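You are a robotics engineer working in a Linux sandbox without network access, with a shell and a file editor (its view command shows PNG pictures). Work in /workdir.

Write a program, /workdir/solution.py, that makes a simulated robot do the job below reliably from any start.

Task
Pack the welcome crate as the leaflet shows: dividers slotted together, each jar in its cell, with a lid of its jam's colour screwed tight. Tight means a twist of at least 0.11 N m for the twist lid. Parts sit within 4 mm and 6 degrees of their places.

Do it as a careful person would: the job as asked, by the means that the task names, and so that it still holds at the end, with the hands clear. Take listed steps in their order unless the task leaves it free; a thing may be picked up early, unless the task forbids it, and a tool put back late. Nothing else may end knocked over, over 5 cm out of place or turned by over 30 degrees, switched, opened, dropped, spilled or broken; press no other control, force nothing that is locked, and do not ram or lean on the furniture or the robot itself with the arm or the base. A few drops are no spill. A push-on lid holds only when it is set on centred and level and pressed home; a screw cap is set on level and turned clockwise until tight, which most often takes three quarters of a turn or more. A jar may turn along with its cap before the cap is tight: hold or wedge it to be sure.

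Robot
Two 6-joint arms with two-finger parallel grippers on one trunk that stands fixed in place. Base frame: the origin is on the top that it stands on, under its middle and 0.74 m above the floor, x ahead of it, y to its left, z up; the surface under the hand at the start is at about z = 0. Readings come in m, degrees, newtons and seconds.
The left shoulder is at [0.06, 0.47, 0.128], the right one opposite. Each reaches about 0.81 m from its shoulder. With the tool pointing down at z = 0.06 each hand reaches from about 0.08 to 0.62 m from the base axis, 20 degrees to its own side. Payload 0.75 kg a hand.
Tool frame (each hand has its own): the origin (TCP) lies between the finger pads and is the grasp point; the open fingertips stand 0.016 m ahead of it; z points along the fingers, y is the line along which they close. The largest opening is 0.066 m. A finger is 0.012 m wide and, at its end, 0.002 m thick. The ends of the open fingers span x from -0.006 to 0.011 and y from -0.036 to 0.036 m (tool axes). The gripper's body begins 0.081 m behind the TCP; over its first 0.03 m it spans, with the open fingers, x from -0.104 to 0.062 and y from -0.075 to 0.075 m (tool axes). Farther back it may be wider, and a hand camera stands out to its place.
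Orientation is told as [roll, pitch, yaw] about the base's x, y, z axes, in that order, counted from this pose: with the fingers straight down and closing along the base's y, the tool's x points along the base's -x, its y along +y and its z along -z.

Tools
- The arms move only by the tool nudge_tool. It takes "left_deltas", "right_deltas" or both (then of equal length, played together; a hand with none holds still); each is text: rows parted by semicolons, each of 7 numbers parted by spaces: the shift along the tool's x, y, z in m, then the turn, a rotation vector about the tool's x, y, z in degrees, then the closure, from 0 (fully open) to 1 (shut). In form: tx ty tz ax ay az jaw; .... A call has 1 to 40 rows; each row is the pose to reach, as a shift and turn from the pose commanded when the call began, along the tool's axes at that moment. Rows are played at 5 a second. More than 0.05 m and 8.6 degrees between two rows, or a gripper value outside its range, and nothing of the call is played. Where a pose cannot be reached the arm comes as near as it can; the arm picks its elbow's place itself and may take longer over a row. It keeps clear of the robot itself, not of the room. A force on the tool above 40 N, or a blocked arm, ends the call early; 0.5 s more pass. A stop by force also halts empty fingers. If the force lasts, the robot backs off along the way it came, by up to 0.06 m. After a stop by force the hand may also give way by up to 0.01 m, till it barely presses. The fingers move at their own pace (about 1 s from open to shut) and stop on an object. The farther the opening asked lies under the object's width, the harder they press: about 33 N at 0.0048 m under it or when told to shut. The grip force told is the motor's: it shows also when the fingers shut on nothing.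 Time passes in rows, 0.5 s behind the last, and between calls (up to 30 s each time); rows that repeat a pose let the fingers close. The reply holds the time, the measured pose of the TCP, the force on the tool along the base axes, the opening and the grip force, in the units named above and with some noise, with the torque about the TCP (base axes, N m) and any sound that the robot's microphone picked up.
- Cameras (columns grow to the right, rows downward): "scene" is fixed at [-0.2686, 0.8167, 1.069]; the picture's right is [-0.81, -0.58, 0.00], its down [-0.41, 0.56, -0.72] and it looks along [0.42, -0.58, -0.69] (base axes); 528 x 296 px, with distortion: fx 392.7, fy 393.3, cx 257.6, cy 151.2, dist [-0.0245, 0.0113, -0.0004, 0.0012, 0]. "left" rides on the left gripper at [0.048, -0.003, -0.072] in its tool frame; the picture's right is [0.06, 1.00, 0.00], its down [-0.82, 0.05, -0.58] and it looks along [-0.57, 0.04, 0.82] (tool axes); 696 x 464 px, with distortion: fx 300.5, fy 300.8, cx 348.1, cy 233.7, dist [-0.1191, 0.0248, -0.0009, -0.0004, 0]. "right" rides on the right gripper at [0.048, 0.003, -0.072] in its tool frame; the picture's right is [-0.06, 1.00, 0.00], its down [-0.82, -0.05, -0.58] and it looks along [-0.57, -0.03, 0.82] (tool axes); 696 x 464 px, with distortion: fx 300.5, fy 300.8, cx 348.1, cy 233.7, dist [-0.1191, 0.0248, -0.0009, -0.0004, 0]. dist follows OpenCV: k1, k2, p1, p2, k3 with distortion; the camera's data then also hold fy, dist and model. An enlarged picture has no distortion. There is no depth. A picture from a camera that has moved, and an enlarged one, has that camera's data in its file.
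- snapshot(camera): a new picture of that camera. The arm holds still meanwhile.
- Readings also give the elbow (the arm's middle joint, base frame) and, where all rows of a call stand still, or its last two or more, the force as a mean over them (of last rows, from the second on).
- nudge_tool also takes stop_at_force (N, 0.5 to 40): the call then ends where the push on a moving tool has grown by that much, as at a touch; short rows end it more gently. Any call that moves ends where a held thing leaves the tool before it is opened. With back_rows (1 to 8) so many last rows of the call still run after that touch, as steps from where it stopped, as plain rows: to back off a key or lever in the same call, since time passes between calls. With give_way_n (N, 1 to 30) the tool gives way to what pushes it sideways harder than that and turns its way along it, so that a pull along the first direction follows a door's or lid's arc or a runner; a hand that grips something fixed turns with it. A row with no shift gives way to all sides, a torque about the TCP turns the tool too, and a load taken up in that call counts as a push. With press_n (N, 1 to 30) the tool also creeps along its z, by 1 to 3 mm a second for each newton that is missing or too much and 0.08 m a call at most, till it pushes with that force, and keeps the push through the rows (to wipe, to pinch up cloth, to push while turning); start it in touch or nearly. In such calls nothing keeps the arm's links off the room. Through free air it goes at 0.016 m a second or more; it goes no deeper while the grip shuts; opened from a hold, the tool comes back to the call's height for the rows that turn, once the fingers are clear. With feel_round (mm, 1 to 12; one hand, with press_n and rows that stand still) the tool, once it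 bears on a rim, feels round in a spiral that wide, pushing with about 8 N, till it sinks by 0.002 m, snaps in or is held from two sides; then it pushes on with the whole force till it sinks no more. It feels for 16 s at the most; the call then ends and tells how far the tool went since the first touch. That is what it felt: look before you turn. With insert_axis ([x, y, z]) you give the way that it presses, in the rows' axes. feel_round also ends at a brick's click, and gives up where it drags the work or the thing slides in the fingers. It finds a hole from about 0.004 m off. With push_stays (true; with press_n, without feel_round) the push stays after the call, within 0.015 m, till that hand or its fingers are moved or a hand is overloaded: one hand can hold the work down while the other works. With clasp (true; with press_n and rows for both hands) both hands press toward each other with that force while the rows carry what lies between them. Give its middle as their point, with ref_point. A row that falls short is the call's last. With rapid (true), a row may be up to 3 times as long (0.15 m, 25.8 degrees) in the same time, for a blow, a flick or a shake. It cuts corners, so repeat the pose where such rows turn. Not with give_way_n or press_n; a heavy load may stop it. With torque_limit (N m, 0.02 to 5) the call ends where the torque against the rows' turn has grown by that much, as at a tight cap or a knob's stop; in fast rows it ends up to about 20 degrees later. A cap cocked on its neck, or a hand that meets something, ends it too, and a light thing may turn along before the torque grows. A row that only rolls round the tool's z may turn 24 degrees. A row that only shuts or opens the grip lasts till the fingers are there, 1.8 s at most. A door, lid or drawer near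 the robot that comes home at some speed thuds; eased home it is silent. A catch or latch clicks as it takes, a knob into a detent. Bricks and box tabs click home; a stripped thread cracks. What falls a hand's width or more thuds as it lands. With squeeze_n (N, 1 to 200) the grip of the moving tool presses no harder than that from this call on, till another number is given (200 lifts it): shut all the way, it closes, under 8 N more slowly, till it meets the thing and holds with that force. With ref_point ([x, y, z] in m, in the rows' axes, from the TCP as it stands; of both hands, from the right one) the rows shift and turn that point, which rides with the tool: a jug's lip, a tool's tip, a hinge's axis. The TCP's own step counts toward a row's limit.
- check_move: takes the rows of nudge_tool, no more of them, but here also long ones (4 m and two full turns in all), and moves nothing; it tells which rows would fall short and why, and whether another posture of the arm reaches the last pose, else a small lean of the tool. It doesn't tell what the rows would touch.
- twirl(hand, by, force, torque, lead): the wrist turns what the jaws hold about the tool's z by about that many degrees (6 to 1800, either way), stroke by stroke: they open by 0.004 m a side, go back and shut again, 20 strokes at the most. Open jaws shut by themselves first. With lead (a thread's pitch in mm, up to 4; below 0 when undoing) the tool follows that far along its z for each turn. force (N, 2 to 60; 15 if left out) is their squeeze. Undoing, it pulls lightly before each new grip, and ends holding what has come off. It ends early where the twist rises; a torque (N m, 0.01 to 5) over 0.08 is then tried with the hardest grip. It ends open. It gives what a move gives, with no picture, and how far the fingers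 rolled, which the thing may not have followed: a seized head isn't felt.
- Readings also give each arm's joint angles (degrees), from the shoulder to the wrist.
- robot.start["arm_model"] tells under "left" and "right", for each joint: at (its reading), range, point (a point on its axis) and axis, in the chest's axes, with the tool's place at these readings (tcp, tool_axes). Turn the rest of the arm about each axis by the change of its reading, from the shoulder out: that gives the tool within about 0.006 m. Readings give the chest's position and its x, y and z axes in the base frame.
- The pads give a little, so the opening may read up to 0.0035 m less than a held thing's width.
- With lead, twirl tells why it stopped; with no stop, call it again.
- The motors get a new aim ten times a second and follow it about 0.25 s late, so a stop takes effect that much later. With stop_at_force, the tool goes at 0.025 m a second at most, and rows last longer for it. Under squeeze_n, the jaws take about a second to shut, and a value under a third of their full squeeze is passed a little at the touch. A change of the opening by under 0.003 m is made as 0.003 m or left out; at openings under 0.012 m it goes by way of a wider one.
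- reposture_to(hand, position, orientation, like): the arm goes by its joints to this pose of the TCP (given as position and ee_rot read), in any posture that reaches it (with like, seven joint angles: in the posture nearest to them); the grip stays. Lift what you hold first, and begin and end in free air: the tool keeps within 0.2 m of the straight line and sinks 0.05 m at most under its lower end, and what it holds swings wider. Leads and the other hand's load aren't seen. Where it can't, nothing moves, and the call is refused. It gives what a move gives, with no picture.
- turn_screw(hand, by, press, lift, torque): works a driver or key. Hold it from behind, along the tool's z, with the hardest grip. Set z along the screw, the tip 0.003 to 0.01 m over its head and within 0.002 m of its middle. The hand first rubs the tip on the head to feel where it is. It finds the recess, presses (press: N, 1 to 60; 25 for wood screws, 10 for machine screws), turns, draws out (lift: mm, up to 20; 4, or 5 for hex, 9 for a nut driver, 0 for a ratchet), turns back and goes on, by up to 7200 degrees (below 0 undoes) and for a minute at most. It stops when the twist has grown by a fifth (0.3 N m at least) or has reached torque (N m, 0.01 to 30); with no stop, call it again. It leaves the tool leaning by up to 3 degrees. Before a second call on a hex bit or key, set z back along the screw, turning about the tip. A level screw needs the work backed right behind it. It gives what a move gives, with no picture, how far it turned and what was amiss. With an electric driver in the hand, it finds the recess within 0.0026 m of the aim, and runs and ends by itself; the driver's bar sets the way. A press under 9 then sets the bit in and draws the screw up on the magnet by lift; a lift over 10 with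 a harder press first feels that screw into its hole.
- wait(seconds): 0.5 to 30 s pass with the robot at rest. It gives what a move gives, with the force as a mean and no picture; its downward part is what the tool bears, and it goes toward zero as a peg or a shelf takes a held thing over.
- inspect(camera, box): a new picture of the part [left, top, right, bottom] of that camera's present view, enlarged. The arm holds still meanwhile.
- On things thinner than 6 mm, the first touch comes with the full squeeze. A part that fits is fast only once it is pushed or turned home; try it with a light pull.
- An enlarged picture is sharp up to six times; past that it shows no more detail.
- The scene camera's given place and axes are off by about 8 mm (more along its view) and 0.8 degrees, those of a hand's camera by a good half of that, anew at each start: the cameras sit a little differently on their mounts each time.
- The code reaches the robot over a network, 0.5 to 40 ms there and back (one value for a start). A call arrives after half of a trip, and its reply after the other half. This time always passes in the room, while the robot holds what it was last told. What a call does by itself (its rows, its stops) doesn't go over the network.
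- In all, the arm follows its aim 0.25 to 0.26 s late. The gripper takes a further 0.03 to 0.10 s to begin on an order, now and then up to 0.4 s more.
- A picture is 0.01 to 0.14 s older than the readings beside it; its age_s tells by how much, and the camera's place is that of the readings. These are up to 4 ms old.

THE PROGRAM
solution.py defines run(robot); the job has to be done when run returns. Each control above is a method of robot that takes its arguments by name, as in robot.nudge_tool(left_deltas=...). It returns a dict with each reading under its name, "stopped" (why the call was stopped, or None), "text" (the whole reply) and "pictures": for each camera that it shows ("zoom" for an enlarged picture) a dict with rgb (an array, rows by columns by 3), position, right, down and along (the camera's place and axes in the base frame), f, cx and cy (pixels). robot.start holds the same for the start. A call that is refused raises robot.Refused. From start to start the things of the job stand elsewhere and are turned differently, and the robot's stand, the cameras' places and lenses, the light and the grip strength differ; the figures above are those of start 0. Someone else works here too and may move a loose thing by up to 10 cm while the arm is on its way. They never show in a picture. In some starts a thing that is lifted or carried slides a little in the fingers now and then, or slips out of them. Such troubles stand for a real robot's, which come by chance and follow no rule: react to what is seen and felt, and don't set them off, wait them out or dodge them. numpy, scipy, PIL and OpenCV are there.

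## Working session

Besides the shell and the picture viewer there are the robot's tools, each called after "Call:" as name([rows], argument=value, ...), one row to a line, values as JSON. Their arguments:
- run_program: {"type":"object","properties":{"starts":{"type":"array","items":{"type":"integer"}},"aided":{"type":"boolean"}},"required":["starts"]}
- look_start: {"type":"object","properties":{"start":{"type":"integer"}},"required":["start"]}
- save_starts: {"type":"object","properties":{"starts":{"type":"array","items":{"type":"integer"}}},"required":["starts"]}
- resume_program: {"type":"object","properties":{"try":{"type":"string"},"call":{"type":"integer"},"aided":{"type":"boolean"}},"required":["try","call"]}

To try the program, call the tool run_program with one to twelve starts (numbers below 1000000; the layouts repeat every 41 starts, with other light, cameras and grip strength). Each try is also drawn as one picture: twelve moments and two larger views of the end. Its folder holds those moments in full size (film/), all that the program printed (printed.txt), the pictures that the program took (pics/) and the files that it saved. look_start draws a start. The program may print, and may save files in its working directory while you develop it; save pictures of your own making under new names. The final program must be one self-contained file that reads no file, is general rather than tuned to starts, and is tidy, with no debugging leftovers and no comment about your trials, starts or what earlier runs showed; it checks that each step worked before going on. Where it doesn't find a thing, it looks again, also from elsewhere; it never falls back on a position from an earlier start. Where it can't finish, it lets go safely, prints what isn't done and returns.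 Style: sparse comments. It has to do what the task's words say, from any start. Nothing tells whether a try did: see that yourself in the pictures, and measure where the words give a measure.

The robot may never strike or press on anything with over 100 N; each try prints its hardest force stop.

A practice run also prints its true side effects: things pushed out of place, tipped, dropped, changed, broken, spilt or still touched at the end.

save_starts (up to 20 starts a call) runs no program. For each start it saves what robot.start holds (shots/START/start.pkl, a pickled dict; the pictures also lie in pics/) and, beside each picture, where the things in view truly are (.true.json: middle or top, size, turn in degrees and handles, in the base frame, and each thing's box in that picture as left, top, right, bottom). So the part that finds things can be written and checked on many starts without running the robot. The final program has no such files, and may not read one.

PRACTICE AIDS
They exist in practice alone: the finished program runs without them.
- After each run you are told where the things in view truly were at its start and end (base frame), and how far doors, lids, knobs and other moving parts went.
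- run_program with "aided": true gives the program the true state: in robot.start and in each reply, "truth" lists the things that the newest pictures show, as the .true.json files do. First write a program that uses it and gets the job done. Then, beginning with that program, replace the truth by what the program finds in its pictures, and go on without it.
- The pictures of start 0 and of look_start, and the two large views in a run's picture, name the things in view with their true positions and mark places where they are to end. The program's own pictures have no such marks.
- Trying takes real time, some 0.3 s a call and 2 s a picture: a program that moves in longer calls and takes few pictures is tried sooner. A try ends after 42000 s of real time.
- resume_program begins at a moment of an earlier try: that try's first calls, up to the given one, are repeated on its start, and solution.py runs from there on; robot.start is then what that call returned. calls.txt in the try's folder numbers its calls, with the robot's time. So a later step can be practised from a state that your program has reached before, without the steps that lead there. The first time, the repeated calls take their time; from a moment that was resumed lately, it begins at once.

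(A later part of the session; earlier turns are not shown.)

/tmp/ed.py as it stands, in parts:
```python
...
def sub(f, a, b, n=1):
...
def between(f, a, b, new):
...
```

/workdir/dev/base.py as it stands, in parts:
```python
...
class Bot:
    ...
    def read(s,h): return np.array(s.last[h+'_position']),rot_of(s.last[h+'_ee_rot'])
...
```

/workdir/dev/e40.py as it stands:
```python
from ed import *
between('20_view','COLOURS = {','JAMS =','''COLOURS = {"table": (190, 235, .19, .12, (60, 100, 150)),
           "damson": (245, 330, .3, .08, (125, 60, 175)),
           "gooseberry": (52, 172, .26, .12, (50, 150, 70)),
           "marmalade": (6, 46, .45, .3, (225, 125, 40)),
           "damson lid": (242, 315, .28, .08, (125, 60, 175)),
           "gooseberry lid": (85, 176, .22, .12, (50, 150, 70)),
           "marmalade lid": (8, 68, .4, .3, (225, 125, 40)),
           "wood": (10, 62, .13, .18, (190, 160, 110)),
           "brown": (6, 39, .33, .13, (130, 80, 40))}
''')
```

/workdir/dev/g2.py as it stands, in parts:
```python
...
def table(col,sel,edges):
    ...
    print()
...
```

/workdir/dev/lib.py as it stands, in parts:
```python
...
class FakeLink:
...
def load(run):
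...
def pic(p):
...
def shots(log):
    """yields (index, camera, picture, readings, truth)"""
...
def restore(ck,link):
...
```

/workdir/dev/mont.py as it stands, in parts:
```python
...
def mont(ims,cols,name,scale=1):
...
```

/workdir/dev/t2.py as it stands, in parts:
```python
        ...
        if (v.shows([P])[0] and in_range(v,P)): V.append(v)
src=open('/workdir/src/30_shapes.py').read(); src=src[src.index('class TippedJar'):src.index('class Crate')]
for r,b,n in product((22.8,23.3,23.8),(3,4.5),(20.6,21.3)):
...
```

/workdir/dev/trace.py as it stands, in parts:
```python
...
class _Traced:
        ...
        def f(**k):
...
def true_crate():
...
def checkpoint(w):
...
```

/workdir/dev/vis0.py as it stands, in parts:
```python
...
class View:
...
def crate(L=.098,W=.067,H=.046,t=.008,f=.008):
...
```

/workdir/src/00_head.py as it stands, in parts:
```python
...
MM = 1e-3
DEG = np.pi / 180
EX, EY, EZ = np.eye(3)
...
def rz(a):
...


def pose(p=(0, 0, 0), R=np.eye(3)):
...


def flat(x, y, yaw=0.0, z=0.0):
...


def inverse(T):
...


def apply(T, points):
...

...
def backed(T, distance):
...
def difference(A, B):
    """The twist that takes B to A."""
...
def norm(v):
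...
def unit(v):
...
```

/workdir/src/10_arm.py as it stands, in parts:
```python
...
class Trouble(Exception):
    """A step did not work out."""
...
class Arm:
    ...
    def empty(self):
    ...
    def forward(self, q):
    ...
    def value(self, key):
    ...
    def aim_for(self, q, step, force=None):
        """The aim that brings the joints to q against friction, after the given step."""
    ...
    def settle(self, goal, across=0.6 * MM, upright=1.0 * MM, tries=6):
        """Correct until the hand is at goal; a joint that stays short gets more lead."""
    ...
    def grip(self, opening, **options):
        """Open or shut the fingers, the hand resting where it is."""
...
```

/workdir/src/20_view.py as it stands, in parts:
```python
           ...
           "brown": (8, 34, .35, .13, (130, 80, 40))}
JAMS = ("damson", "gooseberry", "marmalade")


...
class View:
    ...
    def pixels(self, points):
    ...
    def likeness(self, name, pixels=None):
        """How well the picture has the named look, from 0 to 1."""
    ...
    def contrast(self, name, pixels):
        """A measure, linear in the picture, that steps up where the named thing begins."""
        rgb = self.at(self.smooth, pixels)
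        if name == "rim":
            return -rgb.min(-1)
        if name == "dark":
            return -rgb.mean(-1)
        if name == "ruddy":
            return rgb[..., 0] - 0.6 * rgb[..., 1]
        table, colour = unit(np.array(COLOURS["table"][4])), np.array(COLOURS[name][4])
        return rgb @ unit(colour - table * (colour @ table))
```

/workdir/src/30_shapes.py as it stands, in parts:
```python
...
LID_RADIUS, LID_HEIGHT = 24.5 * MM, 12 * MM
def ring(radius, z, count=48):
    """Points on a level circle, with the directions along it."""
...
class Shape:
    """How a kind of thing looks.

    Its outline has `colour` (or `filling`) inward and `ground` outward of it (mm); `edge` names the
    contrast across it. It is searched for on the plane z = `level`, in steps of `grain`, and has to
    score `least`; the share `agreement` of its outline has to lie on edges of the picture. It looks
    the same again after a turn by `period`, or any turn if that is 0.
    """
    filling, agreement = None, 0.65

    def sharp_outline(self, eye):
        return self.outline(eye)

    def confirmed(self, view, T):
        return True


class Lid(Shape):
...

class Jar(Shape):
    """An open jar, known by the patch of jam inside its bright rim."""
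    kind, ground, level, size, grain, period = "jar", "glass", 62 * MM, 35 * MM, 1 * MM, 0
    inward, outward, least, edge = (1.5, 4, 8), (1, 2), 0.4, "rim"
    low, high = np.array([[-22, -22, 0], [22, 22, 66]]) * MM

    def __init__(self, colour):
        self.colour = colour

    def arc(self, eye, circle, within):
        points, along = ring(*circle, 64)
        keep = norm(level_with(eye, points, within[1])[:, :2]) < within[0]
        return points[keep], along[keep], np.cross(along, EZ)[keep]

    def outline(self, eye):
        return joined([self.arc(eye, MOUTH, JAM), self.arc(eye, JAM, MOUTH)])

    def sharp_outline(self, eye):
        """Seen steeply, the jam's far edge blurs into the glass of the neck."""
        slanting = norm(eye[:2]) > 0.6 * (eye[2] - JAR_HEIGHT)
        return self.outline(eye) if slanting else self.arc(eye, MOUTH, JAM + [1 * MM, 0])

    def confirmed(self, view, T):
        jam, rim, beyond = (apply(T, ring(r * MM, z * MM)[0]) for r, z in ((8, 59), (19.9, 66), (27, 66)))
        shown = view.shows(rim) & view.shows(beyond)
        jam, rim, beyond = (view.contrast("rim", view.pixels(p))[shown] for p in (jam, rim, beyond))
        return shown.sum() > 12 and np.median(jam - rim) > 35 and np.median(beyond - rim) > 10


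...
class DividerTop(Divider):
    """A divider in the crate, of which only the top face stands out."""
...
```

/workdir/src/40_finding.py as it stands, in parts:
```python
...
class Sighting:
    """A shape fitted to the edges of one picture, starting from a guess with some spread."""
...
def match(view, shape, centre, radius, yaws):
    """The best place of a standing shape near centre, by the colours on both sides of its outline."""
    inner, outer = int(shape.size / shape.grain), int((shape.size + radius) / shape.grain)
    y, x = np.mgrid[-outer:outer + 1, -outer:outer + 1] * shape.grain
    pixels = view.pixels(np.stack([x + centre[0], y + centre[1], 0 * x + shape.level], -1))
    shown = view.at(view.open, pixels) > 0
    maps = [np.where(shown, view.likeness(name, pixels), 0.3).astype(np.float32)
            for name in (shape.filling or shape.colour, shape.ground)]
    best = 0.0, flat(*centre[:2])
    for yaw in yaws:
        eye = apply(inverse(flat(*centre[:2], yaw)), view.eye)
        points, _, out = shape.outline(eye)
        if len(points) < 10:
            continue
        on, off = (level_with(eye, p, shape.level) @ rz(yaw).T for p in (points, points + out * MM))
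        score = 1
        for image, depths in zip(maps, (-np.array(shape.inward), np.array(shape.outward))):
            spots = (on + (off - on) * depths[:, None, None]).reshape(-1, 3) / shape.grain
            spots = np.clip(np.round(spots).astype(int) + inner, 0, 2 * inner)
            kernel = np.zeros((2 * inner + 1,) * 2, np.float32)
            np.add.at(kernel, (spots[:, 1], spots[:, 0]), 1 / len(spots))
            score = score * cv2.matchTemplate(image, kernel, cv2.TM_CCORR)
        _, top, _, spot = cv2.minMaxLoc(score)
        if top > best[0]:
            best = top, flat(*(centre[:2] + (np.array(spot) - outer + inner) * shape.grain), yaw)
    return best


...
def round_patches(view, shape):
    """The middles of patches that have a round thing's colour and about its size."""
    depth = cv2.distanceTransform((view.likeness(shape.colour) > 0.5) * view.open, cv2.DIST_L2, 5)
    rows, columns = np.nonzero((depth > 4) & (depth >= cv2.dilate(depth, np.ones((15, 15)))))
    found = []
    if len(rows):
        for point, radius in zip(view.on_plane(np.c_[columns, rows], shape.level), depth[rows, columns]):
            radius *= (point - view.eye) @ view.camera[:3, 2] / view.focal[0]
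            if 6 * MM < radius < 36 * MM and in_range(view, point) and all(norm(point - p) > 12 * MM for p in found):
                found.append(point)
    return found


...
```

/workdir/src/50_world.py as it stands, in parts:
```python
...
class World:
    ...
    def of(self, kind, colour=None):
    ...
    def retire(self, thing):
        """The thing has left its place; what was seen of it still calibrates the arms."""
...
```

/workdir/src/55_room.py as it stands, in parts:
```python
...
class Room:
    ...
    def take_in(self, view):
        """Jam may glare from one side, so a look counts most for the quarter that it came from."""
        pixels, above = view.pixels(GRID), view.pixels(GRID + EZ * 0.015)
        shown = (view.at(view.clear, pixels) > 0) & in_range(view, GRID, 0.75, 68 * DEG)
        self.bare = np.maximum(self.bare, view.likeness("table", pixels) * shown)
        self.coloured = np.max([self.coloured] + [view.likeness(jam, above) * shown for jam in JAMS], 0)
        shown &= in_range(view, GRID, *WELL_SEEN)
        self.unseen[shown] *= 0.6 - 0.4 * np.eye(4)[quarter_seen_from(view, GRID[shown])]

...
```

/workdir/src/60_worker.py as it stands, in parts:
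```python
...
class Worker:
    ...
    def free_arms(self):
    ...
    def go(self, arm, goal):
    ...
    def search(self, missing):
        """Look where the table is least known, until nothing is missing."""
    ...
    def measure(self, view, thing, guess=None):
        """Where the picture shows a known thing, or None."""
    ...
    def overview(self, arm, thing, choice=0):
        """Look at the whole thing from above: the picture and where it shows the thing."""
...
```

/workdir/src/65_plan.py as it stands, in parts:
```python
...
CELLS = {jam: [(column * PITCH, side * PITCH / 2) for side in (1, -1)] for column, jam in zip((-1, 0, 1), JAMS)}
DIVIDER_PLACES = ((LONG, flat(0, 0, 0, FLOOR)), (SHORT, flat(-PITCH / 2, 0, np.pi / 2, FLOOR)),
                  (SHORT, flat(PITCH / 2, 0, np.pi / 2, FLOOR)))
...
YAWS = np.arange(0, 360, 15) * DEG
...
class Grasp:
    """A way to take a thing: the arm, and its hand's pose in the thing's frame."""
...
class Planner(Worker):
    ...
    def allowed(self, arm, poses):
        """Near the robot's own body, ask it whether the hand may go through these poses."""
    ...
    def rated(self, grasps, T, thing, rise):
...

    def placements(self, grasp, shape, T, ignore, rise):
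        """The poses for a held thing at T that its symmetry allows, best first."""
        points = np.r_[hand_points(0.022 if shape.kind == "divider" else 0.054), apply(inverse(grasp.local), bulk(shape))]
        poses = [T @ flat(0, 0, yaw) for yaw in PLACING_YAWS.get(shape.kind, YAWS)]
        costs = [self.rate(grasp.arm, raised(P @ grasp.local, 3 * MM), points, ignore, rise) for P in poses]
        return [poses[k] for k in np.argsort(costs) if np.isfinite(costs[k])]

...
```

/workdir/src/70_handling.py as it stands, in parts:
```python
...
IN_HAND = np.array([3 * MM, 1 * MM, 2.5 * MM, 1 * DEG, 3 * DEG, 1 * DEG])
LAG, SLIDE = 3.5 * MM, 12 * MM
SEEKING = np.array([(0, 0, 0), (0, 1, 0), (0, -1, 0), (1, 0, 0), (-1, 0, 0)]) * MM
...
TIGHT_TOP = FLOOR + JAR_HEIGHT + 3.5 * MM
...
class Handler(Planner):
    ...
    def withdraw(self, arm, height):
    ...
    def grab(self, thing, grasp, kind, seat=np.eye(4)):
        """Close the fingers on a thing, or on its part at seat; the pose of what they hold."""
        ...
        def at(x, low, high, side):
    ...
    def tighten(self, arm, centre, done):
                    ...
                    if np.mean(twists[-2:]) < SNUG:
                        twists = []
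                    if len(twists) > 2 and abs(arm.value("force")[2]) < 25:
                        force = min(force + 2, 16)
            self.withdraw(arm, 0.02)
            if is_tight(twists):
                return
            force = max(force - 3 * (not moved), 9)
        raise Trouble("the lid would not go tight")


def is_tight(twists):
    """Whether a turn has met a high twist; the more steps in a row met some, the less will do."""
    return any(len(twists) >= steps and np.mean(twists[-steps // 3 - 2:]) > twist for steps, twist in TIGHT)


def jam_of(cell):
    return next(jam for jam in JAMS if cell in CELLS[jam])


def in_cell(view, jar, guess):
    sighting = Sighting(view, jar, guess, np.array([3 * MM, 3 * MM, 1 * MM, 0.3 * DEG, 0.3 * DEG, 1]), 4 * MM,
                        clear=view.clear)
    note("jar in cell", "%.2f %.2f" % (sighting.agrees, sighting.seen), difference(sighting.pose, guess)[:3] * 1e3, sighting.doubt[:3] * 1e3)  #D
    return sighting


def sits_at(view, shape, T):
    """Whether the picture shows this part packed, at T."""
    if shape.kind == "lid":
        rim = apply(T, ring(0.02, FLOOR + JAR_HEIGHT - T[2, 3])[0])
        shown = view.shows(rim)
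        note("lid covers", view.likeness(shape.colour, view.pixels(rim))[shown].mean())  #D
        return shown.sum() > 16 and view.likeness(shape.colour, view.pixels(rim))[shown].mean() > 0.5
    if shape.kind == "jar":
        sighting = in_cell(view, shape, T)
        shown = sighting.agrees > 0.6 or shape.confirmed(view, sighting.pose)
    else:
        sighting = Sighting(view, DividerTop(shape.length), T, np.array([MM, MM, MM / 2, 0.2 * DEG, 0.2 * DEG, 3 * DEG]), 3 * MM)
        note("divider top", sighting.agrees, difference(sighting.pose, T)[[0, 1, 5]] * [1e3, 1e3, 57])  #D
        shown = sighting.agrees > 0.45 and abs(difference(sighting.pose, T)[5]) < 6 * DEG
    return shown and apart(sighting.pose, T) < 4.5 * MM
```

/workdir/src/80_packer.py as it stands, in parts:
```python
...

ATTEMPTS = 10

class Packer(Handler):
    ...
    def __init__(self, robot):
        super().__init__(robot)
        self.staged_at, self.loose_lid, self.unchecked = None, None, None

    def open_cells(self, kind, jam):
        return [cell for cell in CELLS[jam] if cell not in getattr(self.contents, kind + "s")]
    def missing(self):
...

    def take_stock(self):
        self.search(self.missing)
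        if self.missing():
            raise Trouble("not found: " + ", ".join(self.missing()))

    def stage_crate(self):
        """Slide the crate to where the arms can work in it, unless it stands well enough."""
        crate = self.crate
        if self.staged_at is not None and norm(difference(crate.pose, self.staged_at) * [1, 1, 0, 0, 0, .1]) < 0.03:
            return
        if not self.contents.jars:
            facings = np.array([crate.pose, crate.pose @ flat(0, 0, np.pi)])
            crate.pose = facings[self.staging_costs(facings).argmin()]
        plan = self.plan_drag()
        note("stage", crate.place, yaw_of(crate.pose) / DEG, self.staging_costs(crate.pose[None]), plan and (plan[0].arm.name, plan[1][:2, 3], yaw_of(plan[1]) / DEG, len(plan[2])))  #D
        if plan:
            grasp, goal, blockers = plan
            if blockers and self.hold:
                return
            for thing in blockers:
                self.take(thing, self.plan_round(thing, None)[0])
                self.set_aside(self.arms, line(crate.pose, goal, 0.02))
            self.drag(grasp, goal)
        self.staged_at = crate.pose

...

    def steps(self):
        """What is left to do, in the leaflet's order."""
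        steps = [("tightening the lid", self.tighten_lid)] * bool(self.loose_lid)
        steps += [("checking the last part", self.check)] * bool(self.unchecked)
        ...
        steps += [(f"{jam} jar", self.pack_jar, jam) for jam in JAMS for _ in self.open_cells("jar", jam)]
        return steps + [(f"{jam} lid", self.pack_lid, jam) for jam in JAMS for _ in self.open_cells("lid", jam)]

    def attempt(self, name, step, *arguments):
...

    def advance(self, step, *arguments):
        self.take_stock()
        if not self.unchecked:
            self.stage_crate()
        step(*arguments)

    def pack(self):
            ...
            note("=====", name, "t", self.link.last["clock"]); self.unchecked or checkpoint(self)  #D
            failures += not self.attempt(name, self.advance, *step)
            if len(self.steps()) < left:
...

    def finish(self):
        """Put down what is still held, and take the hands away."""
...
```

```bash
cd /workdir/dev && sed -i "s/'20_view'/'20_view.py'/" e40.py && cat >> e40.py <<'E'
sub('30_shapes.py','''    Its outline has `colour` (or `filling`) inward''','''    Its outline has `look` (or `filling`) inward''')
sub('30_shapes.py','''    filling, agreement = None, 0.65

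''','''    filling, agreement = None, 0.65

    @property
    def look(self):
        return f"{self.colour} lid" if self.kind == "lid" else self.colour

''')
sub('40_finding.py','shape.filling or shape.colour','shape.filling or shape.look')
sub('40_finding.py','view.likeness(shape.colour)','view.likeness(shape.look)',2)
sub('55_room.py','''        self.coloured = np.max([self.coloured] + [view.likeness(jam, above) * shown for jam in JAMS], 0)
''','''        for look in (kind(jam).look for kind in (Jar, Lid) for jam in JAMS):
            self.coloured = np.maximum(self.coloured, view.likeness(look, above) * shown)
''')
sub('70_handling.py','view.likeness(shape.colour, view.pixels(rim))','view.likeness(shape.look, view.pixels(rim))',2)
E
python e40.py && cat > n5.py <<'E'
from lib import *
# final overview pictures with calibrations -> finals.pkl
out=[]
for d in sorted(glob.glob('/workdir/runs/03[234]_*')):
    if 'packed' not in open(d+'/printed.txt').read(): continue
    log=load(d); L=FakeLink(log[0][2])
    cks=sorted(glob.glob(d+'/ck*.ck'),key=lambda f:int(f.split('/ck')[1][:-3]))
    i,c,p,last,tr=list(shots(log))[-1]
    out.append((d,cks[-1],log[0][2],c,pic(p),last,tr))
pickle.dump(out,open('finals.pkl','wb'))
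mont([o[4]['rgb'][:330] for o in out[:12]],3,'/workdir/view/m.png'); print(len(out))
E
python n5.py
```

```text
22
```

View /workdir/view/m.png

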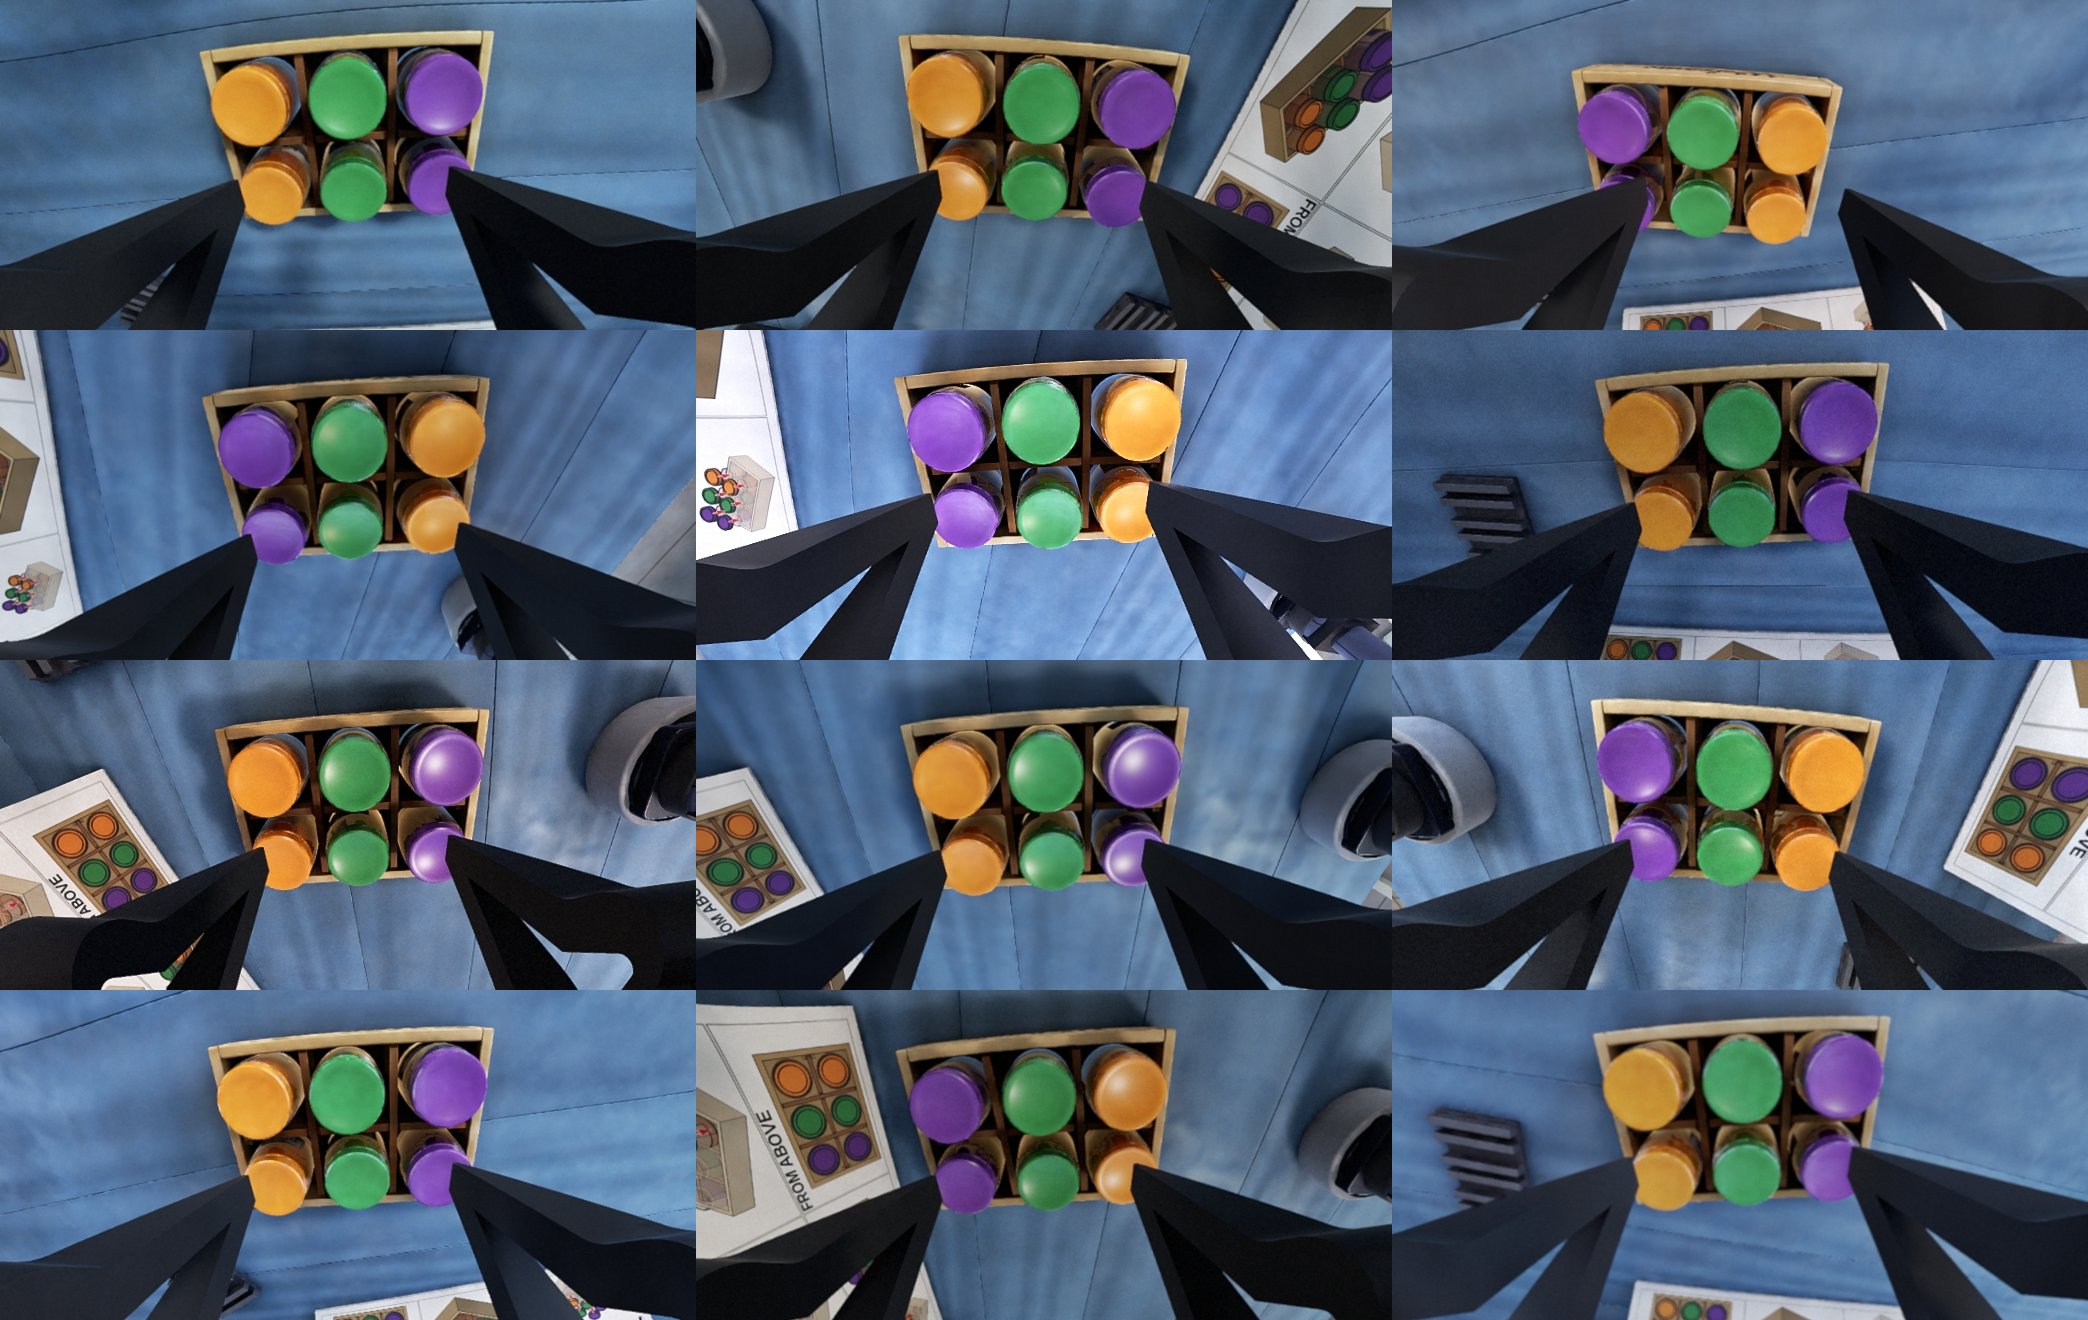

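```bash
cd /workdir/dev && cat > n6.py <<'E'
from lib import *
note=lambda *a:None
_c=View.contrast
def contrast(s,name,px):
    if name=='vivid':
        rgb=s.at(s.smooth,px); return rgb.max(-1)-rgb.min(-1)
    if name in SP: return s.at(s.smooth,px)@np.array(SP[name])
    return _c(s,name,px)
SP={'xdamson':(.5,-1,.5),'xgooseberry':(-.5,1,-.5),'xmarmalade':(1,0,-1)}
View.contrast=contrast
class Top(Lid):
    def outline(s,eye):
        p,a=ring(24.3*MM,11.2*MM,64); return p,a,np.cross(a,EZ)
class Far(Lid):
    def outline(s,eye):
        r=Lid.outline(s,eye); k=r[0][:,2]>5*MM; return [x[k] for x in r]
E={}
for d,ck,st,c,p,last,tr in pickle.load(open('finals.pkl','rb')):
    L=FakeLink(st); w=restore(ck,L); L.last=last; arm=w.arms[c=='right']; arm.empty(); v=View(p,arm)
    C=w.measure(v,w.crate); t=[t for t in tr if 'crate' in t['name']][0]; Ct=flat(*t['centre'][:2],t['yaw']*DEG)
    if Ct[:2,0]@C[:2,0]<0: Ct=Ct@flat(0,0,np.pi)
    lids=np.array([apply(inverse(Ct),t['centre'])[:2] for t in tr if 'lid' in t['name']])
    for K in (Lid,Top,Far):
      for edge in ('','x','vivid'):
        rows=[]
        for jam in JAMS:
          for cell in CELLS[jam]:
            sh=K(jam); sh.edge='vivid' if edge=='vivid' else edge+jam
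            s=Sighting(v,sh,C@flat(*cell,0,.0632),np.array([3*MM,3*MM,.3*MM,.3*DEG,.3*DEG,1]),5*MM)
            k=norm(lids-cell).argmin()
            if norm(lids[k]-cell)>.01: continue
            rows.append([*cell,*(apply(inverse(C),s.pose[:3,3])[:2]-lids[k])*1e3,s.agrees,s.seen,s.doubt[:2].max()*1e3])
        R=np.array(rows); R=R[R[:,5]>.5]
        A=np.concatenate([np.c_[np.ones(len(R)),0*R[:,0],-R[:,1]],np.c_[0*R[:,0],np.ones(len(R)),R[:,0]]]); b=np.r_[R[:,2],R[:,3]]
        x=np.linalg.lstsq(A,b,rcond=None)[0]
        up=np.sign((v.camera[:2,1]@C[:2,:2])[1])
        E.setdefault((K.__name__,edge),[]).append((np.sqrt(np.mean(b**2)),np.sqrt(np.mean((b-A@x)**2)),x[0]*up,x[1]*up,R[:,4].min(),np.abs(b).max(),len(R)))
for k,v in E.items():
    v=np.array(v); print(k,'mean',v.mean(0),'sd shift',v[:,2:4].std(0),'minagree %.2f'%v[:,4].min(),'max %.1f'%v[:,5].max())
E
python n6.py
```

```text
Traceback (most recent call last):
  File "/workdir/dev/n6.py", line 20, in <module>
    C=w.measure(v,w.crate); t=[t for t in tr if 'crate' in t['name']][0]; Ct=flat(*t['centre'][:2],t['yaw']*DEG)
  File "/workdir/src/60_worker.py", line 217, in measure
    note("measure", thing.kind, "%.2f %.2f" % (sighting.agrees, sighting.seen), miss[:3] * 1e3, miss[5] / DEG, "doubt", sighting.doubt[[0, 1, 5]] * [1e3, 1e3, 57])  #D
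    ^^^^
NameError: name 'note' is not defined. Did you mean: 'None'?
```

```bash
cd /workdir/dev && echo "def note(*a): pass" >> lib.py && python n6.py
```

```text
('Lid', '') mean [ 0.76  0.62 -0.11  0.19  0.49  1.8   5.95] sd shift [0.38 0.38] minagree 0.00 max 3.4
('Lid', 'x') mean [ 0.46  0.31 -0.04 -0.03  0.69  0.9   5.95] sd shift [0.26 0.3 ] minagree 0.12 max 1.7
('Lid', 'vivid') mean [ 0.59  0.44 -0.04  0.    0.45  1.33  5.95] sd shift [0.32 0.33] minagree 0.00 max 3.4
('Top', '') mean [ 0.61  0.43 -0.13 -0.01  0.46  1.39  5.95] sd shift [0.4  0.38] minagree 0.00 max 8.1
('Top', 'x') mean [ 0.65  0.48 -0.09 -0.01  0.53  1.42  5.95] sd shift [0.39 0.35] minagree 0.00 max 5.4
('Top', 'vivid') mean [ 0.68  0.51  0.03 -0.26  0.32  1.54  5.95] sd shift [0.35 0.33] minagree 0.00 max 4.7
('Far', '') mean [ 0.55  0.37 -0.01  0.1   0.59  1.11  5.36] sd shift [0.34 0.33] minagree 0.00 max 2.6
('Far', 'x') mean [0.48 0.28 0.03 0.04 0.88 0.94 5.45] sd shift [0.32 0.33] minagree 0.00 max 1.6
('Far', 'vivid') mean [ 0.56  0.36  0.05 -0.14  0.64  1.09  5.55] sd shift [0.35 0.34] minagree 0.00 max 1.9
```

```bash
cd /workdir/dev && cat > n7.py <<'E'
exec(open('n6.py').read().split('E={}')[0])
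for d,ck,st,c,p,last,tr in pickle.load(open('finals.pkl','rb')):
    L=FakeLink(st); w=restore(ck,L); L.last=last; arm=w.arms[c=='right']; arm.empty(); v=View(p,arm)
    C=w.measure(v,w.crate); o=[]
    for jam in JAMS:
      for cell in CELLS[jam]:
        r=[]
        for K in (Lid,Far):
            sh=K(jam); sh.edge='x'+jam
            s=Sighting(v,sh,C@flat(*cell,0,.0632),np.array([3*MM,3*MM,.3*MM,.3*DEG,.3*DEG,1]),5*MM); r.append(s)
        e=[(apply(inverse(C),s.pose[:3,3])[:2]-cell)*1e3 for s in r]
        o.append('%.1f d%.1f a%2.0f/%2.0f'%(norm(e[0]),norm(e[0]-e[1]),r[0].agrees*10,r[1].agrees*10))
    ys=[]
    for ln,pl in DIVIDER_PLACES[1:]:
        s=Sighting(v, DividerTop(ln), C@pl, np.array([MM, MM, MM / 2, 0.2 * DEG, 0.2 * DEG, 3 * DEG]), 3 * MM); ys.append(difference(s.pose,C@pl)[5]/DEG)
    print(d[-2:],' | '.join(o),np.round(ys,1),w.crate.sightings[-1].doubt[:2]*1e3)
E
python n7.py
```

```text
t0 2.1 d0.4 a 8/ 0 | 1.9 d0.1 a 9/10 | 1.6 d0.1 a 9/10 | 0.4 d0.0 a10/10 | 0.8 d0.4 a 8/10 | 0.6 d0.3 a 9/10 [-0.4  0.4] [0.06 0.11]
25 2.3 d0.3 a10/10 | 1.7 d0.2 a10/10 | 3.3 d0.1 a 9/10 | 1.4 d0.1 a10/10 | 1.8 d0.4 a 8/10 | 1.4 d0.3 a 8/ 8 [ 0.1 -0.4] [0.11 0.07]
27 2.0 d0.3 a10/10 | 2.7 d2.7 a10/ 0 | 1.1 d0.3 a10/10 | 2.2 d0.3 a10/10 | 1.1 d0.2 a 8/ 9 | 2.6 d0.3 a 9/ 9 [-0.3 -0.5] [0.08 0.11]
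28 3.2 d0.3 a10/10 | 2.3 d0.5 a10/10 | 2.1 d0.3 a10/10 | 1.4 d0.5 a 4/10 | 2.7 d0.1 a 9/10 | 2.8 d0.6 a 9/10 [-0.8 -0.6] [0.11 0.07]
t3 1.1 d0.1 a10/10 | 2.7 d0.3 a10/10 | 1.3 d0.1 a10/10 | 2.7 d0.0 a 7/10 | 1.2 d0.1 a 9/ 9 | 0.5 d0.2 a 8/10 [0.4 0.1] [0.13 0.13]
31 3.7 d0.8 a 9/10 | 2.8 d0.1 a 8/10 | 4.3 d0.3 a 7/10 | 0.7 d0.1 a10/10 | 3.5 d0.3 a 9/10 | 2.9 d0.2 a 9/10 [-0.2 -3. ] [0.06 0.12]
33 1.2 d0.2 a 9/10 | 1.4 d0.1 a 9/10 | 2.0 d2.1 a 7/10 | 0.7 d0.1 a 9/10 | 1.0 d1.1 a 9/10 | 1.0 d0.2 a10/10 [-0.2 -0.5] [0.12 0.07]
34 0.1 d0.4 a10/10 | 1.2 d0.0 a10/10 | 1.0 d0.1 a 8/10 | 0.9 d0.1 a 9/10 | 1.5 d0.2 a 3/10 | 0.3 d0.1 a10/10 [ 0.1 -0.6] [0.12 0.07]
35 0.8 d0.2 a 9/10 | 0.7 d0.2 a 9/10 | 0.9 d0.2 a10/10 | 0.8 d0.1 a 9/10 | 3.9 d0.1 a10/10 | 2.9 d0.4 a10/10 [-0.1  0.4] [0.11 0.07]
39 0.9 d0.3 a10/10 | 1.6 d0.1 a10/10 | 1.1 d0.0 a10/10 | 3.3 d0.2 a10/10 | 1.6 d0.2 a 9/10 | 2.3 d0.1 a 9/10 [0.5 0.3] [0.07 0.11]
t9 1.5 d0.2 a10/10 | 0.3 d0.4 a10/10 | 1.7 d0.0 a10/10 | 3.8 d0.1 a 8/10 | 0.8 d0.7 a 7/ 9 | 3.4 d2.8 a 5/ 8 [4.  3.2] [0.12 0.07]
42 1.5 d0.5 a 9/10 | 1.3 d0.1 a 9/ 9 | 0.2 d0.1 a10/10 | 0.3 d0.2 a10/ 9 | 1.8 d0.1 a 8/ 9 | 1.6 d0.5 a 9/ 9 [-0.7 -0. ] [0.13 0.12]
43 2.4 d0.1 a10/10 | 2.6 d0.9 a10/10 | 0.3 d0.1 a10/ 0 | 2.4 d0.1 a10/10 | 0.6 d0.2 a 9/10 | 2.8 d0.6 a10/10 [0.2 0.7] [0.07 0.11]
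47 2.0 d0.3 a10/10 | 2.9 d0.5 a 8/10 | 1.9 d0.0 a10/10 | 1.1 d0.1 a10/10 | 1.3 d0.2 a 9/10 | 2.2 d0.3 a 9/ 9 [0.8 0.5] [0.12 0.07]
48 1.5 d0.2 a10/ 8 | 2.3 d0.3 a10/10 | 2.0 d0.2 a 9/10 | 1.8 d0.1 a 8/10 | 0.2 d0.4 a 6/ 9 | 2.8 d1.2 a 9/ 9 [ 0.3 -1.1] [0.1  0.08]
49 2.1 d0.1 a10/10 | 2.2 d2.2 a10/ 0 | 2.9 d0.1 a10/10 | 1.2 d0.3 a10/10 | 2.4 d0.8 a 8/ 9 | 2.9 d0.2 a 9/10 [ 0.6 -0.1] [0.07 0.11]
51 1.5 d0.1 a 9/10 | 1.8 d0.3 a10/ 9 | 1.4 d0.2 a10/10 | 1.3 d0.3 a 9/10 | 2.8 d0.3 a 9/10 | 0.5 d0.3 a 9/10 [-0.1  2. ] [0.08 0.11]
52 1.5 d0.1 a10/10 | 2.7 d0.1 a10/10 | 3.2 d0.1 a10/10 | 2.7 d0.1 a 9/10 | 0.3 d0.4 a 9/ 9 | 1.7 d1.1 a 8/ 8 [ 0.8 -0.8] [0.09 0.09]
53 2.0 d0.1 a 9/10 | 1.0 d0.2 a 9/10 | 2.7 d0.0 a10/10 | 0.5 d0.0 a10/10 | 1.7 d0.4 a 9/10 | 2.4 d0.2 a 1/ 8 [-0.3 -0.4] [0.06 0.12]
65 1.9 d1.5 a10/10 | 2.8 d0.1 a 9/10 | 1.3 d0.1 a 9/10 | 2.5 d0.2 a10/10 | 0.8 d0.2 a 8/10 | 1.6 d0.4 a 8/10 [0.7 0.3] [0.11 0.07]
71 0.5 d0.0 a10/10 | 2.5 d0.4 a10/10 | 1.5 d0.1 a10/10 | 2.7 d0.2 a 8/10 | 0.8 d0.0 a 9/ 9 | 1.2 d1.0 a 7/10 [ 0.3 -0.7] [0.11 0.06]
79 2.9 d0.3 a 9/ 9 | 2.1 d0.2 a 9/10 | 2.6 d0.2 a 9/10 | 1.0 d0.1 a10/10 | 2.4 d0.4 a 7/10 | 0.7 d0.3 a 8/10 [-1.4 -0.1] [0.06 0.11]
```

```bash
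cd /workdir/dev && cat > e41.py <<'E'
from ed import *
sub('20_view.py','''JAMS = ("damson", "gooseberry", "marmalade")
''','''# Mixes of red, green and blue that tell a thing from what lies round it in the crate.
MIXES = {"dark": (-1 / 3, -1 / 3, -1 / 3), "ruddy": (1, -.6, 0),
         "damson lid": (.5, -1, .5), "gooseberry lid": (-.5, 1, -.5), "marmalade lid": (1, 0, -1)}
JAMS = ("damson", "gooseberry", "marmalade")
''')
sub('20_view.py','tell a thing from what lies round it in the crate.','tell a thing from a ground other than the table.')
sub('20_view.py','''        if name == "dark":
            return -rgb.mean(-1)
        if name == "ruddy":
            return rgb[..., 0] - 0.6 * rgb[..., 1]
''','''        if name in MIXES:
            return rgb @ MIXES[name]
''')
sub('30_shapes.py','''class Jar(Shape):''','''class PackedLid(Lid):
    def __init__(self, colour):
        super().__init__(colour)
        self.edge = self.look


class Jar(Shape):''')
sub('65_plan.py','''    def placements(self, grasp''','''    def packed_grasp(self, seat, way):
        """A grasp of the lid at seat in the crate, closing about along the way that it has to go."""
        grasps = []
        for arm, yaw, lean in product(self.free_arms(), YAWS, (0, 10, -10)):
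            grasps.append(Grasp(arm, EZ * 0.0095, yaw, lean, 0.055, 0.5 * MM))
            grasps[-1].cost += 4 * (unit(way) @ rz(yaw)[:2, 0]) ** 2
        for grasp in self.rated(grasps, self.crate.pose @ seat, self.crate, 0.025)[:10]:
            T = self.crate.pose @ seat @ grasp.local
            if self.allowed(grasp.arm, [backed(T, 0.035), T]):
                return grasp
        raise Trouble("no hand can get at the jar")

    def placements(self, grasp''')
sub('70_handling.py','''        raise Trouble("the lid would not go tight")
''','''        raise Trouble("the lid would not go tight")

    def jar_offsets(self):
        """For each cell, how far its closed jar stands from the middle."""
        arm = min(self.arms, key=lambda arm: (arm in self.parked, norm(arm.shoulder - self.crate.place)))
        arm.jaw, offsets = 0.0, {}
        for choice in range(4):
            view, crate = self.overview(arm, self.crate, choice)
            for cell in self.contents.lids:
                seat = crate @ flat(*cell, 0, TIGHT_TOP - LID_HEIGHT)
                sighting = Sighting(view, PackedLid(jam_of(cell)), seat, IN_CELL * [1, 1, 0.3, 1, 1, 1], 5 * MM)
                if sighting.agrees > 0.6 - 0.05 * choice and sighting.seen > 0.5:
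                    offsets.setdefault(cell, apply(inverse(seat), sighting.pose[:3, 3])[:2])
            note("offsets", *[offsets[cell] * 1e3 if cell in offsets else None for cell in sorted(self.contents.lids)], true_crate())  #D
            if len(offsets) == len(self.contents.lids):
                return offsets
        raise Trouble("not every lid shows in its place")

    def centre_jar(self, cell, offset):
        """Slide a closed jar by its lid to the middle of its cell."""
        seat = flat(*cell + offset, 0, TIGHT_TOP - LID_HEIGHT)
        grasp = self.packed_grasp(seat, -offset)
        T = self.grab(self.crate, grasp, "lid", seat)
        error = grasp.arm.settle(T @ flat(*-offset) @ grasp.local)
        note("centred", error * 1e3, "F", grasp.arm.value("force"))  #D
        grasp.arm.grip(grasp.opening)
        self.withdraw(grasp.arm, 0.025)
''')
sub('70_handling.py','''    sighting = Sighting(view, jar, guess, np.array([3 * MM, 3 * MM, 1 * MM, 0.3 * DEG, 0.3 * DEG, 1]), 4 * MM,
                        clear=view.clear)
''','''    sighting = Sighting(view, jar, guess, IN_CELL, 4 * MM, clear=view.clear)
''')
sub('70_handling.py','''LAG, SLIDE =''','''IN_CELL = np.array([3 * MM, 3 * MM, 1 * MM, 0.3 * DEG, 0.3 * DEG, 1])
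LAG, SLIDE =''')
sub('80_packer.py','ATTEMPTS = 10','ATTEMPTS, PLAY = 10, 3 * MM')
sub('80_packer.py','''self.unchecked = None, None, None
''','''self.unchecked = None, None, None
        self.unfound, self.centred = [], False
''')
between('80_packer.py','    def take_stock','    def stage_crate','''    def take_stock(self, needed):
        """Search for what is missing. A part that is needed only later does not hold up the job."""
        def wanted():
            return [name for name in self.missing() if name in ("crate", "rack", needed) or name not in self.unfound]

        self.search(wanted)
        self.unfound = self.missing()
        if wanted():
            raise Trouble("not found: " + ", ".join(wanted()))

''')
sub('80_packer.py','''    def steps(self):''','''    def centre_jars(self):
        """Tightening may have pushed jars aside."""
        for _ in range(3):
            strays = [(cell, offset) for cell, offset in self.jar_offsets().items() if norm(offset) > PLAY]
            self.centred = not strays
            if self.centred:
                return
            for stray in strays:
                self.centre_jar(*stray)
        raise Trouble("a jar does not stay in the middle of its cell")

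    def steps(self):''')
sub('80_packer.py','''        return steps + [(f"{jam} lid", self.pack_lid, jam) for jam in JAMS for _ in self.open_cells("lid", jam)]
''','''        steps += [(f"{jam} lid", self.pack_lid, jam) for jam in JAMS for _ in self.open_cells("lid", jam)]
        return steps + [("centring the jars", self.centre_jars)] * (not self.centred)
''')
sub('80_packer.py','''    def advance(self, step, *arguments):
        self.take_stock()''','''    def advance(self, name, step, *arguments):
        self.take_stock(name)''')
sub('80_packer.py','self.attempt(name, self.advance, *step)','self.attempt(name, self.advance, name, *step)')
E
python e41.py; cat build.py; cat > r2.py <<'E'
def run(robot):
    global PLAY
    p = restore(robot); p.unfound, p.centred = [], False
    while len(p.steps()) > 1:
        name, *step = p.steps()[0]; p.attempt(name, p.advance, name, *step)
    checkpoint(p)
    PLAY = 1.8 * MM
    p.pack(); p.finish(); print(p.steps())
E
cd ..; ls -v runs/032_start31/*.ck | tail -2; tail -3 runs/032_start31/calls.txt | cut -c1-150
```

```text
import sys,glob,base64
def text(): return ''.join(open(f).read() for f in sorted(glob.glob('/workdir/src/*.py')))
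if __name__=='__main__':
    t=text()
    if len(sys.argv)==1: t=''.join(l for l in t.splitlines(True) if not l.rstrip().endswith('#D'))
    open('/workdir/solution.py','w').write(t+''.join('\n\n'+(open('/workdir/dev/'+f).read() if f.endswith('.py') else '_CK=%r\n'%base64.b64encode(open(f,'rb').read())) for f in sys.argv[1:]))
runs/032_start31/ck634.ck
runs/032_start31/ck693.ck
749 1019.7 s snapshot
750 1024.2 s nudge_tool
751 1024.9 s reposture_to
```

```bash
cd /workdir && cat > dev/r2.py <<'E'
def run(robot):
    global PLAY
    p = restore(robot); p.unfound, p.centred = [], False
    p.contents.lids = list(p.contents.jars); p.parked = set()
    for t in p.world.of("lid"): p.world.retire(t)
    for a in p.arms: a.aim, a.adrift = a.forward(a.aim_for(a.q, np.zeros(6))), True
    PLAY = 1.8 * MM
    p.pack(); p.finish(); print(p.steps())
E
python dev/build.py r2.py trace.py runs/032_start31/ck693.ck
```

```text
(no output)
```

Call:
resume_program(try="032_start31", call=749, aided=true)

```text
start 31: the program ran to its end; ended at 1162 s after 114 calls; force stops 0; side effects: none; picture: runs/038_start31/film.png
truly, at the start (base frame, m): welcome crate middle [0.337, -0.069, 0.023], turned -87.0 degrees; long divider middle [0.446, -0.338, 0.027], turned -95.0 degrees; short divider middle [0.407, -0.335, 0.027], turned -95.0 degrees; short divider middle [0.367, -0.331, 0.027], turned -95.0 degrees; small damson jam jar middle [0.081, 0.234, 0.033], turned 141.0 degrees; small damson jam jar middle [0.48, 0.114, 0.033], turned -33.0 degrees; small gooseberry jam jar middle [0.4, 0.454, 0.033], turned -162.0 degrees; small gooseberry jam jar middle [0.238, 0.122, 0.033], turned 144.0 degrees; small marmalade jar middle [0.366, 0.101, 0.033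], turned -5.0 degrees; small marmalade jar middle [0.475, 0.024, 0.033], turned 54.0 degrees; twist lid middle [0.301, -0.36, 0.006], turned 169.0 degrees; twist lid middle [0.36, -0.226, 0.006], turned -105.0 degrees; twist lid middle [0.225, -0.375, 0.006], turned 95.0 degrees; twist lid middle [0.141, -0.037, 0.006], turned -14.0 degrees; twist lid middle [0.275, -0.217, 0.006], turned -88.0 degrees; twist lid middle [0.498, -0.187, 0.006], turned -133.0 degrees
truly, at the end (base frame, m): welcome crate middle [0.334, -0.07, 0.023], turned -87.0 degrees; long divider middle [0.334, -0.071, 0.025], turned -87.0 degrees; short divider middle [0.332, -0.04, 0.025], turned -177.0 degrees; short divider middle [0.335, -0.102, 0.025], turned -178.0 degrees; small damson jam jar middle [0.3, -0.01, 0.039], turned 139.0 degrees; small damson jam jar middle [0.362, -0.007, 0.039], turned -81.0 degrees; small gooseberry jam jar middle [0.303, -0.072, 0.039], turned -37.0 degrees; small gooseberry jam jar middle [0.365, -0.069, 0.039], turned 80.0 degrees; small marmalade jar middle [0.368, -0.131, 0.039], turned -28.0 degrees; small marmalade jar middle [0.306, -0.134, 0.039], turned 46.0 degrees; twist lid middle [0.3, -0.01, 0.069], turned 50.0 degrees; twist lid middle [0.362, -0.007, 0.069], turned 61.0 degrees; twist lid middle [0.303, -0.072, 0.069], turned -27.0 degrees; twist lid middle [0.365, -0.069, 0.069], turned 151.0 degrees; twist lid middle [0.306, -0.134, 0.069], turned 118.0 degrees; twist lid middle [0.368, -0.131, 0.069], turned 66.0 degrees
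[]
```

```bash
cd /workdir && grep -v lower runs/035_start31/notes.txt | cut -c1-420
```

```text
grep: runs/035_start31/notes.txt: No such file or directory
```

```bash
cd /workdir && grep -v lower runs/038_start31/notes.txt | sed 's/lid(.*//' | cut -c1-320
```

```text
[0] ===== centring the jars t 1019.7
[9] measure crate 0.99 0.56 [-0.03 -0.11  0.11] 0.11360632865291458 doubt [0.06 0.12 0.04]
[9] offsets [ 2.37 -1.66] [-2.17 -2.83] [ 0.61 -0.55] [ 3.65 -2.74] [ 1.87 -2.15] [ 2.27 -2.66] TRUE der(1,-0,25 y0) der(-30,-0,25 y0) der(32,-1,25 y-3) jar(-60,-32,39) jar(-64,28,39) jar(0,-31,39) jar(5,29,39) jar(65,29,39) jar(64,-33,39) 
[15] measure crate 0.99 0.44 [ 0.12 -0.4  -0.07] 0.007021376464038087 doubt [0.17 0.15 0.08]
[19] measure crate 0.98 0.32 [ 0.2  -0.36 -0.29] 0.01679971079986236 doubt [0.18 0.16 0.09]
[24] grab lid left 0 [ 0.22 -0.09  0.52] width 47.3
[27] centred [-0.22 -0.11  0.86] F [10.5, -25.4, 1.5]
[36] measure crate 1.00 0.21 [0.08 0.08 0.11] 0.06295854942035478 doubt [0.15 0.21 0.13]
[40] measure crate 0.93 0.09 [-0.25  0.   -0.  ] -0.2221276306831571 doubt [0.45 0.57 0.28]
[47] grab lid right 0 [ 0.35 -0.15  0.09] width 47.3
[50] centred [ 0.29 -0.35 -0.42] F [-8.0, -8.7, 2.3]
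[56] measure crate 0.91 0.21 [-0.05  0.15  0.3 ] 0.05865227014390055 doubt [0.14 0.22 0.11]
[60] measure crate 0.95 0.12 [-0.17  0.45  0.28] 0.18350213198470586 doubt [0.17 0.52 0.19]
[65] grab lid right 0 [0.51 0.14 0.27] width 47.3
[68] centred [ 0.38 -0.27  0.47] F [7.3, 10.0, 5.1]
[75] measure crate 0.99 0.44 [-0.39  0.05  0.15] 0.08296857058577586 doubt [0.11 0.09 0.08]
[79] measure crate 0.99 0.37 [-0.17  0.13  0.14] 0.07592857023508716 doubt [0.1  0.07 0.08]
[84] grab lid right 0 [-0.06 -0.41  0.25] width 47.3
[86] centred [ 0.09 -0.12  0.65] F [3.0, 2.4, -1.7]
[93] measure crate 0.98 0.25 [-0.01  0.49  0.45] 0.13837471762439635 doubt [0.18 0.21 0.11]
[97] measure crate 0.96 0.15 [-0.26  0.19  0.1 ] 0.12278089878742998 doubt [0.22 0.23 0.14]
[102] grab lid right 0 [-0.11  0.04  0.26] width 48.1
[106] centred [0.13 0.35 0.66] F [10.9, 11.5, -3.1]
[112] measure crate 0.99 0.56 [ 0.15 -0.08 -0.13] 0.10907110026063811 doubt [0.06 0.12 0.05]
[112] offsets [0.35 0.35] [-0.54 -0.16] [ 0.55 -0.38] [ 0.4  -0.09] [0.42 0.09] [ 0.66 -0.27] TRUE der(1,-0,25 y0) der(-30,-0,25 y0) der(32,-1,25 y-1) jar(-62,-31,39) jar(-61,31,39) jar(0,-31,39) jar(1,31,39) jar(63,31,39) jar(62,-31,39) 
[112] done TRUE der(1,-0,25 y0) der(-30,-0,25 y0) der(32,-1,25 y-1) jar(-62,-31,39) jar(-61,31,39) jar(0,-31,39) jar(1,31,39) jar(63,31,39) jar(62,-31,39) 
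```

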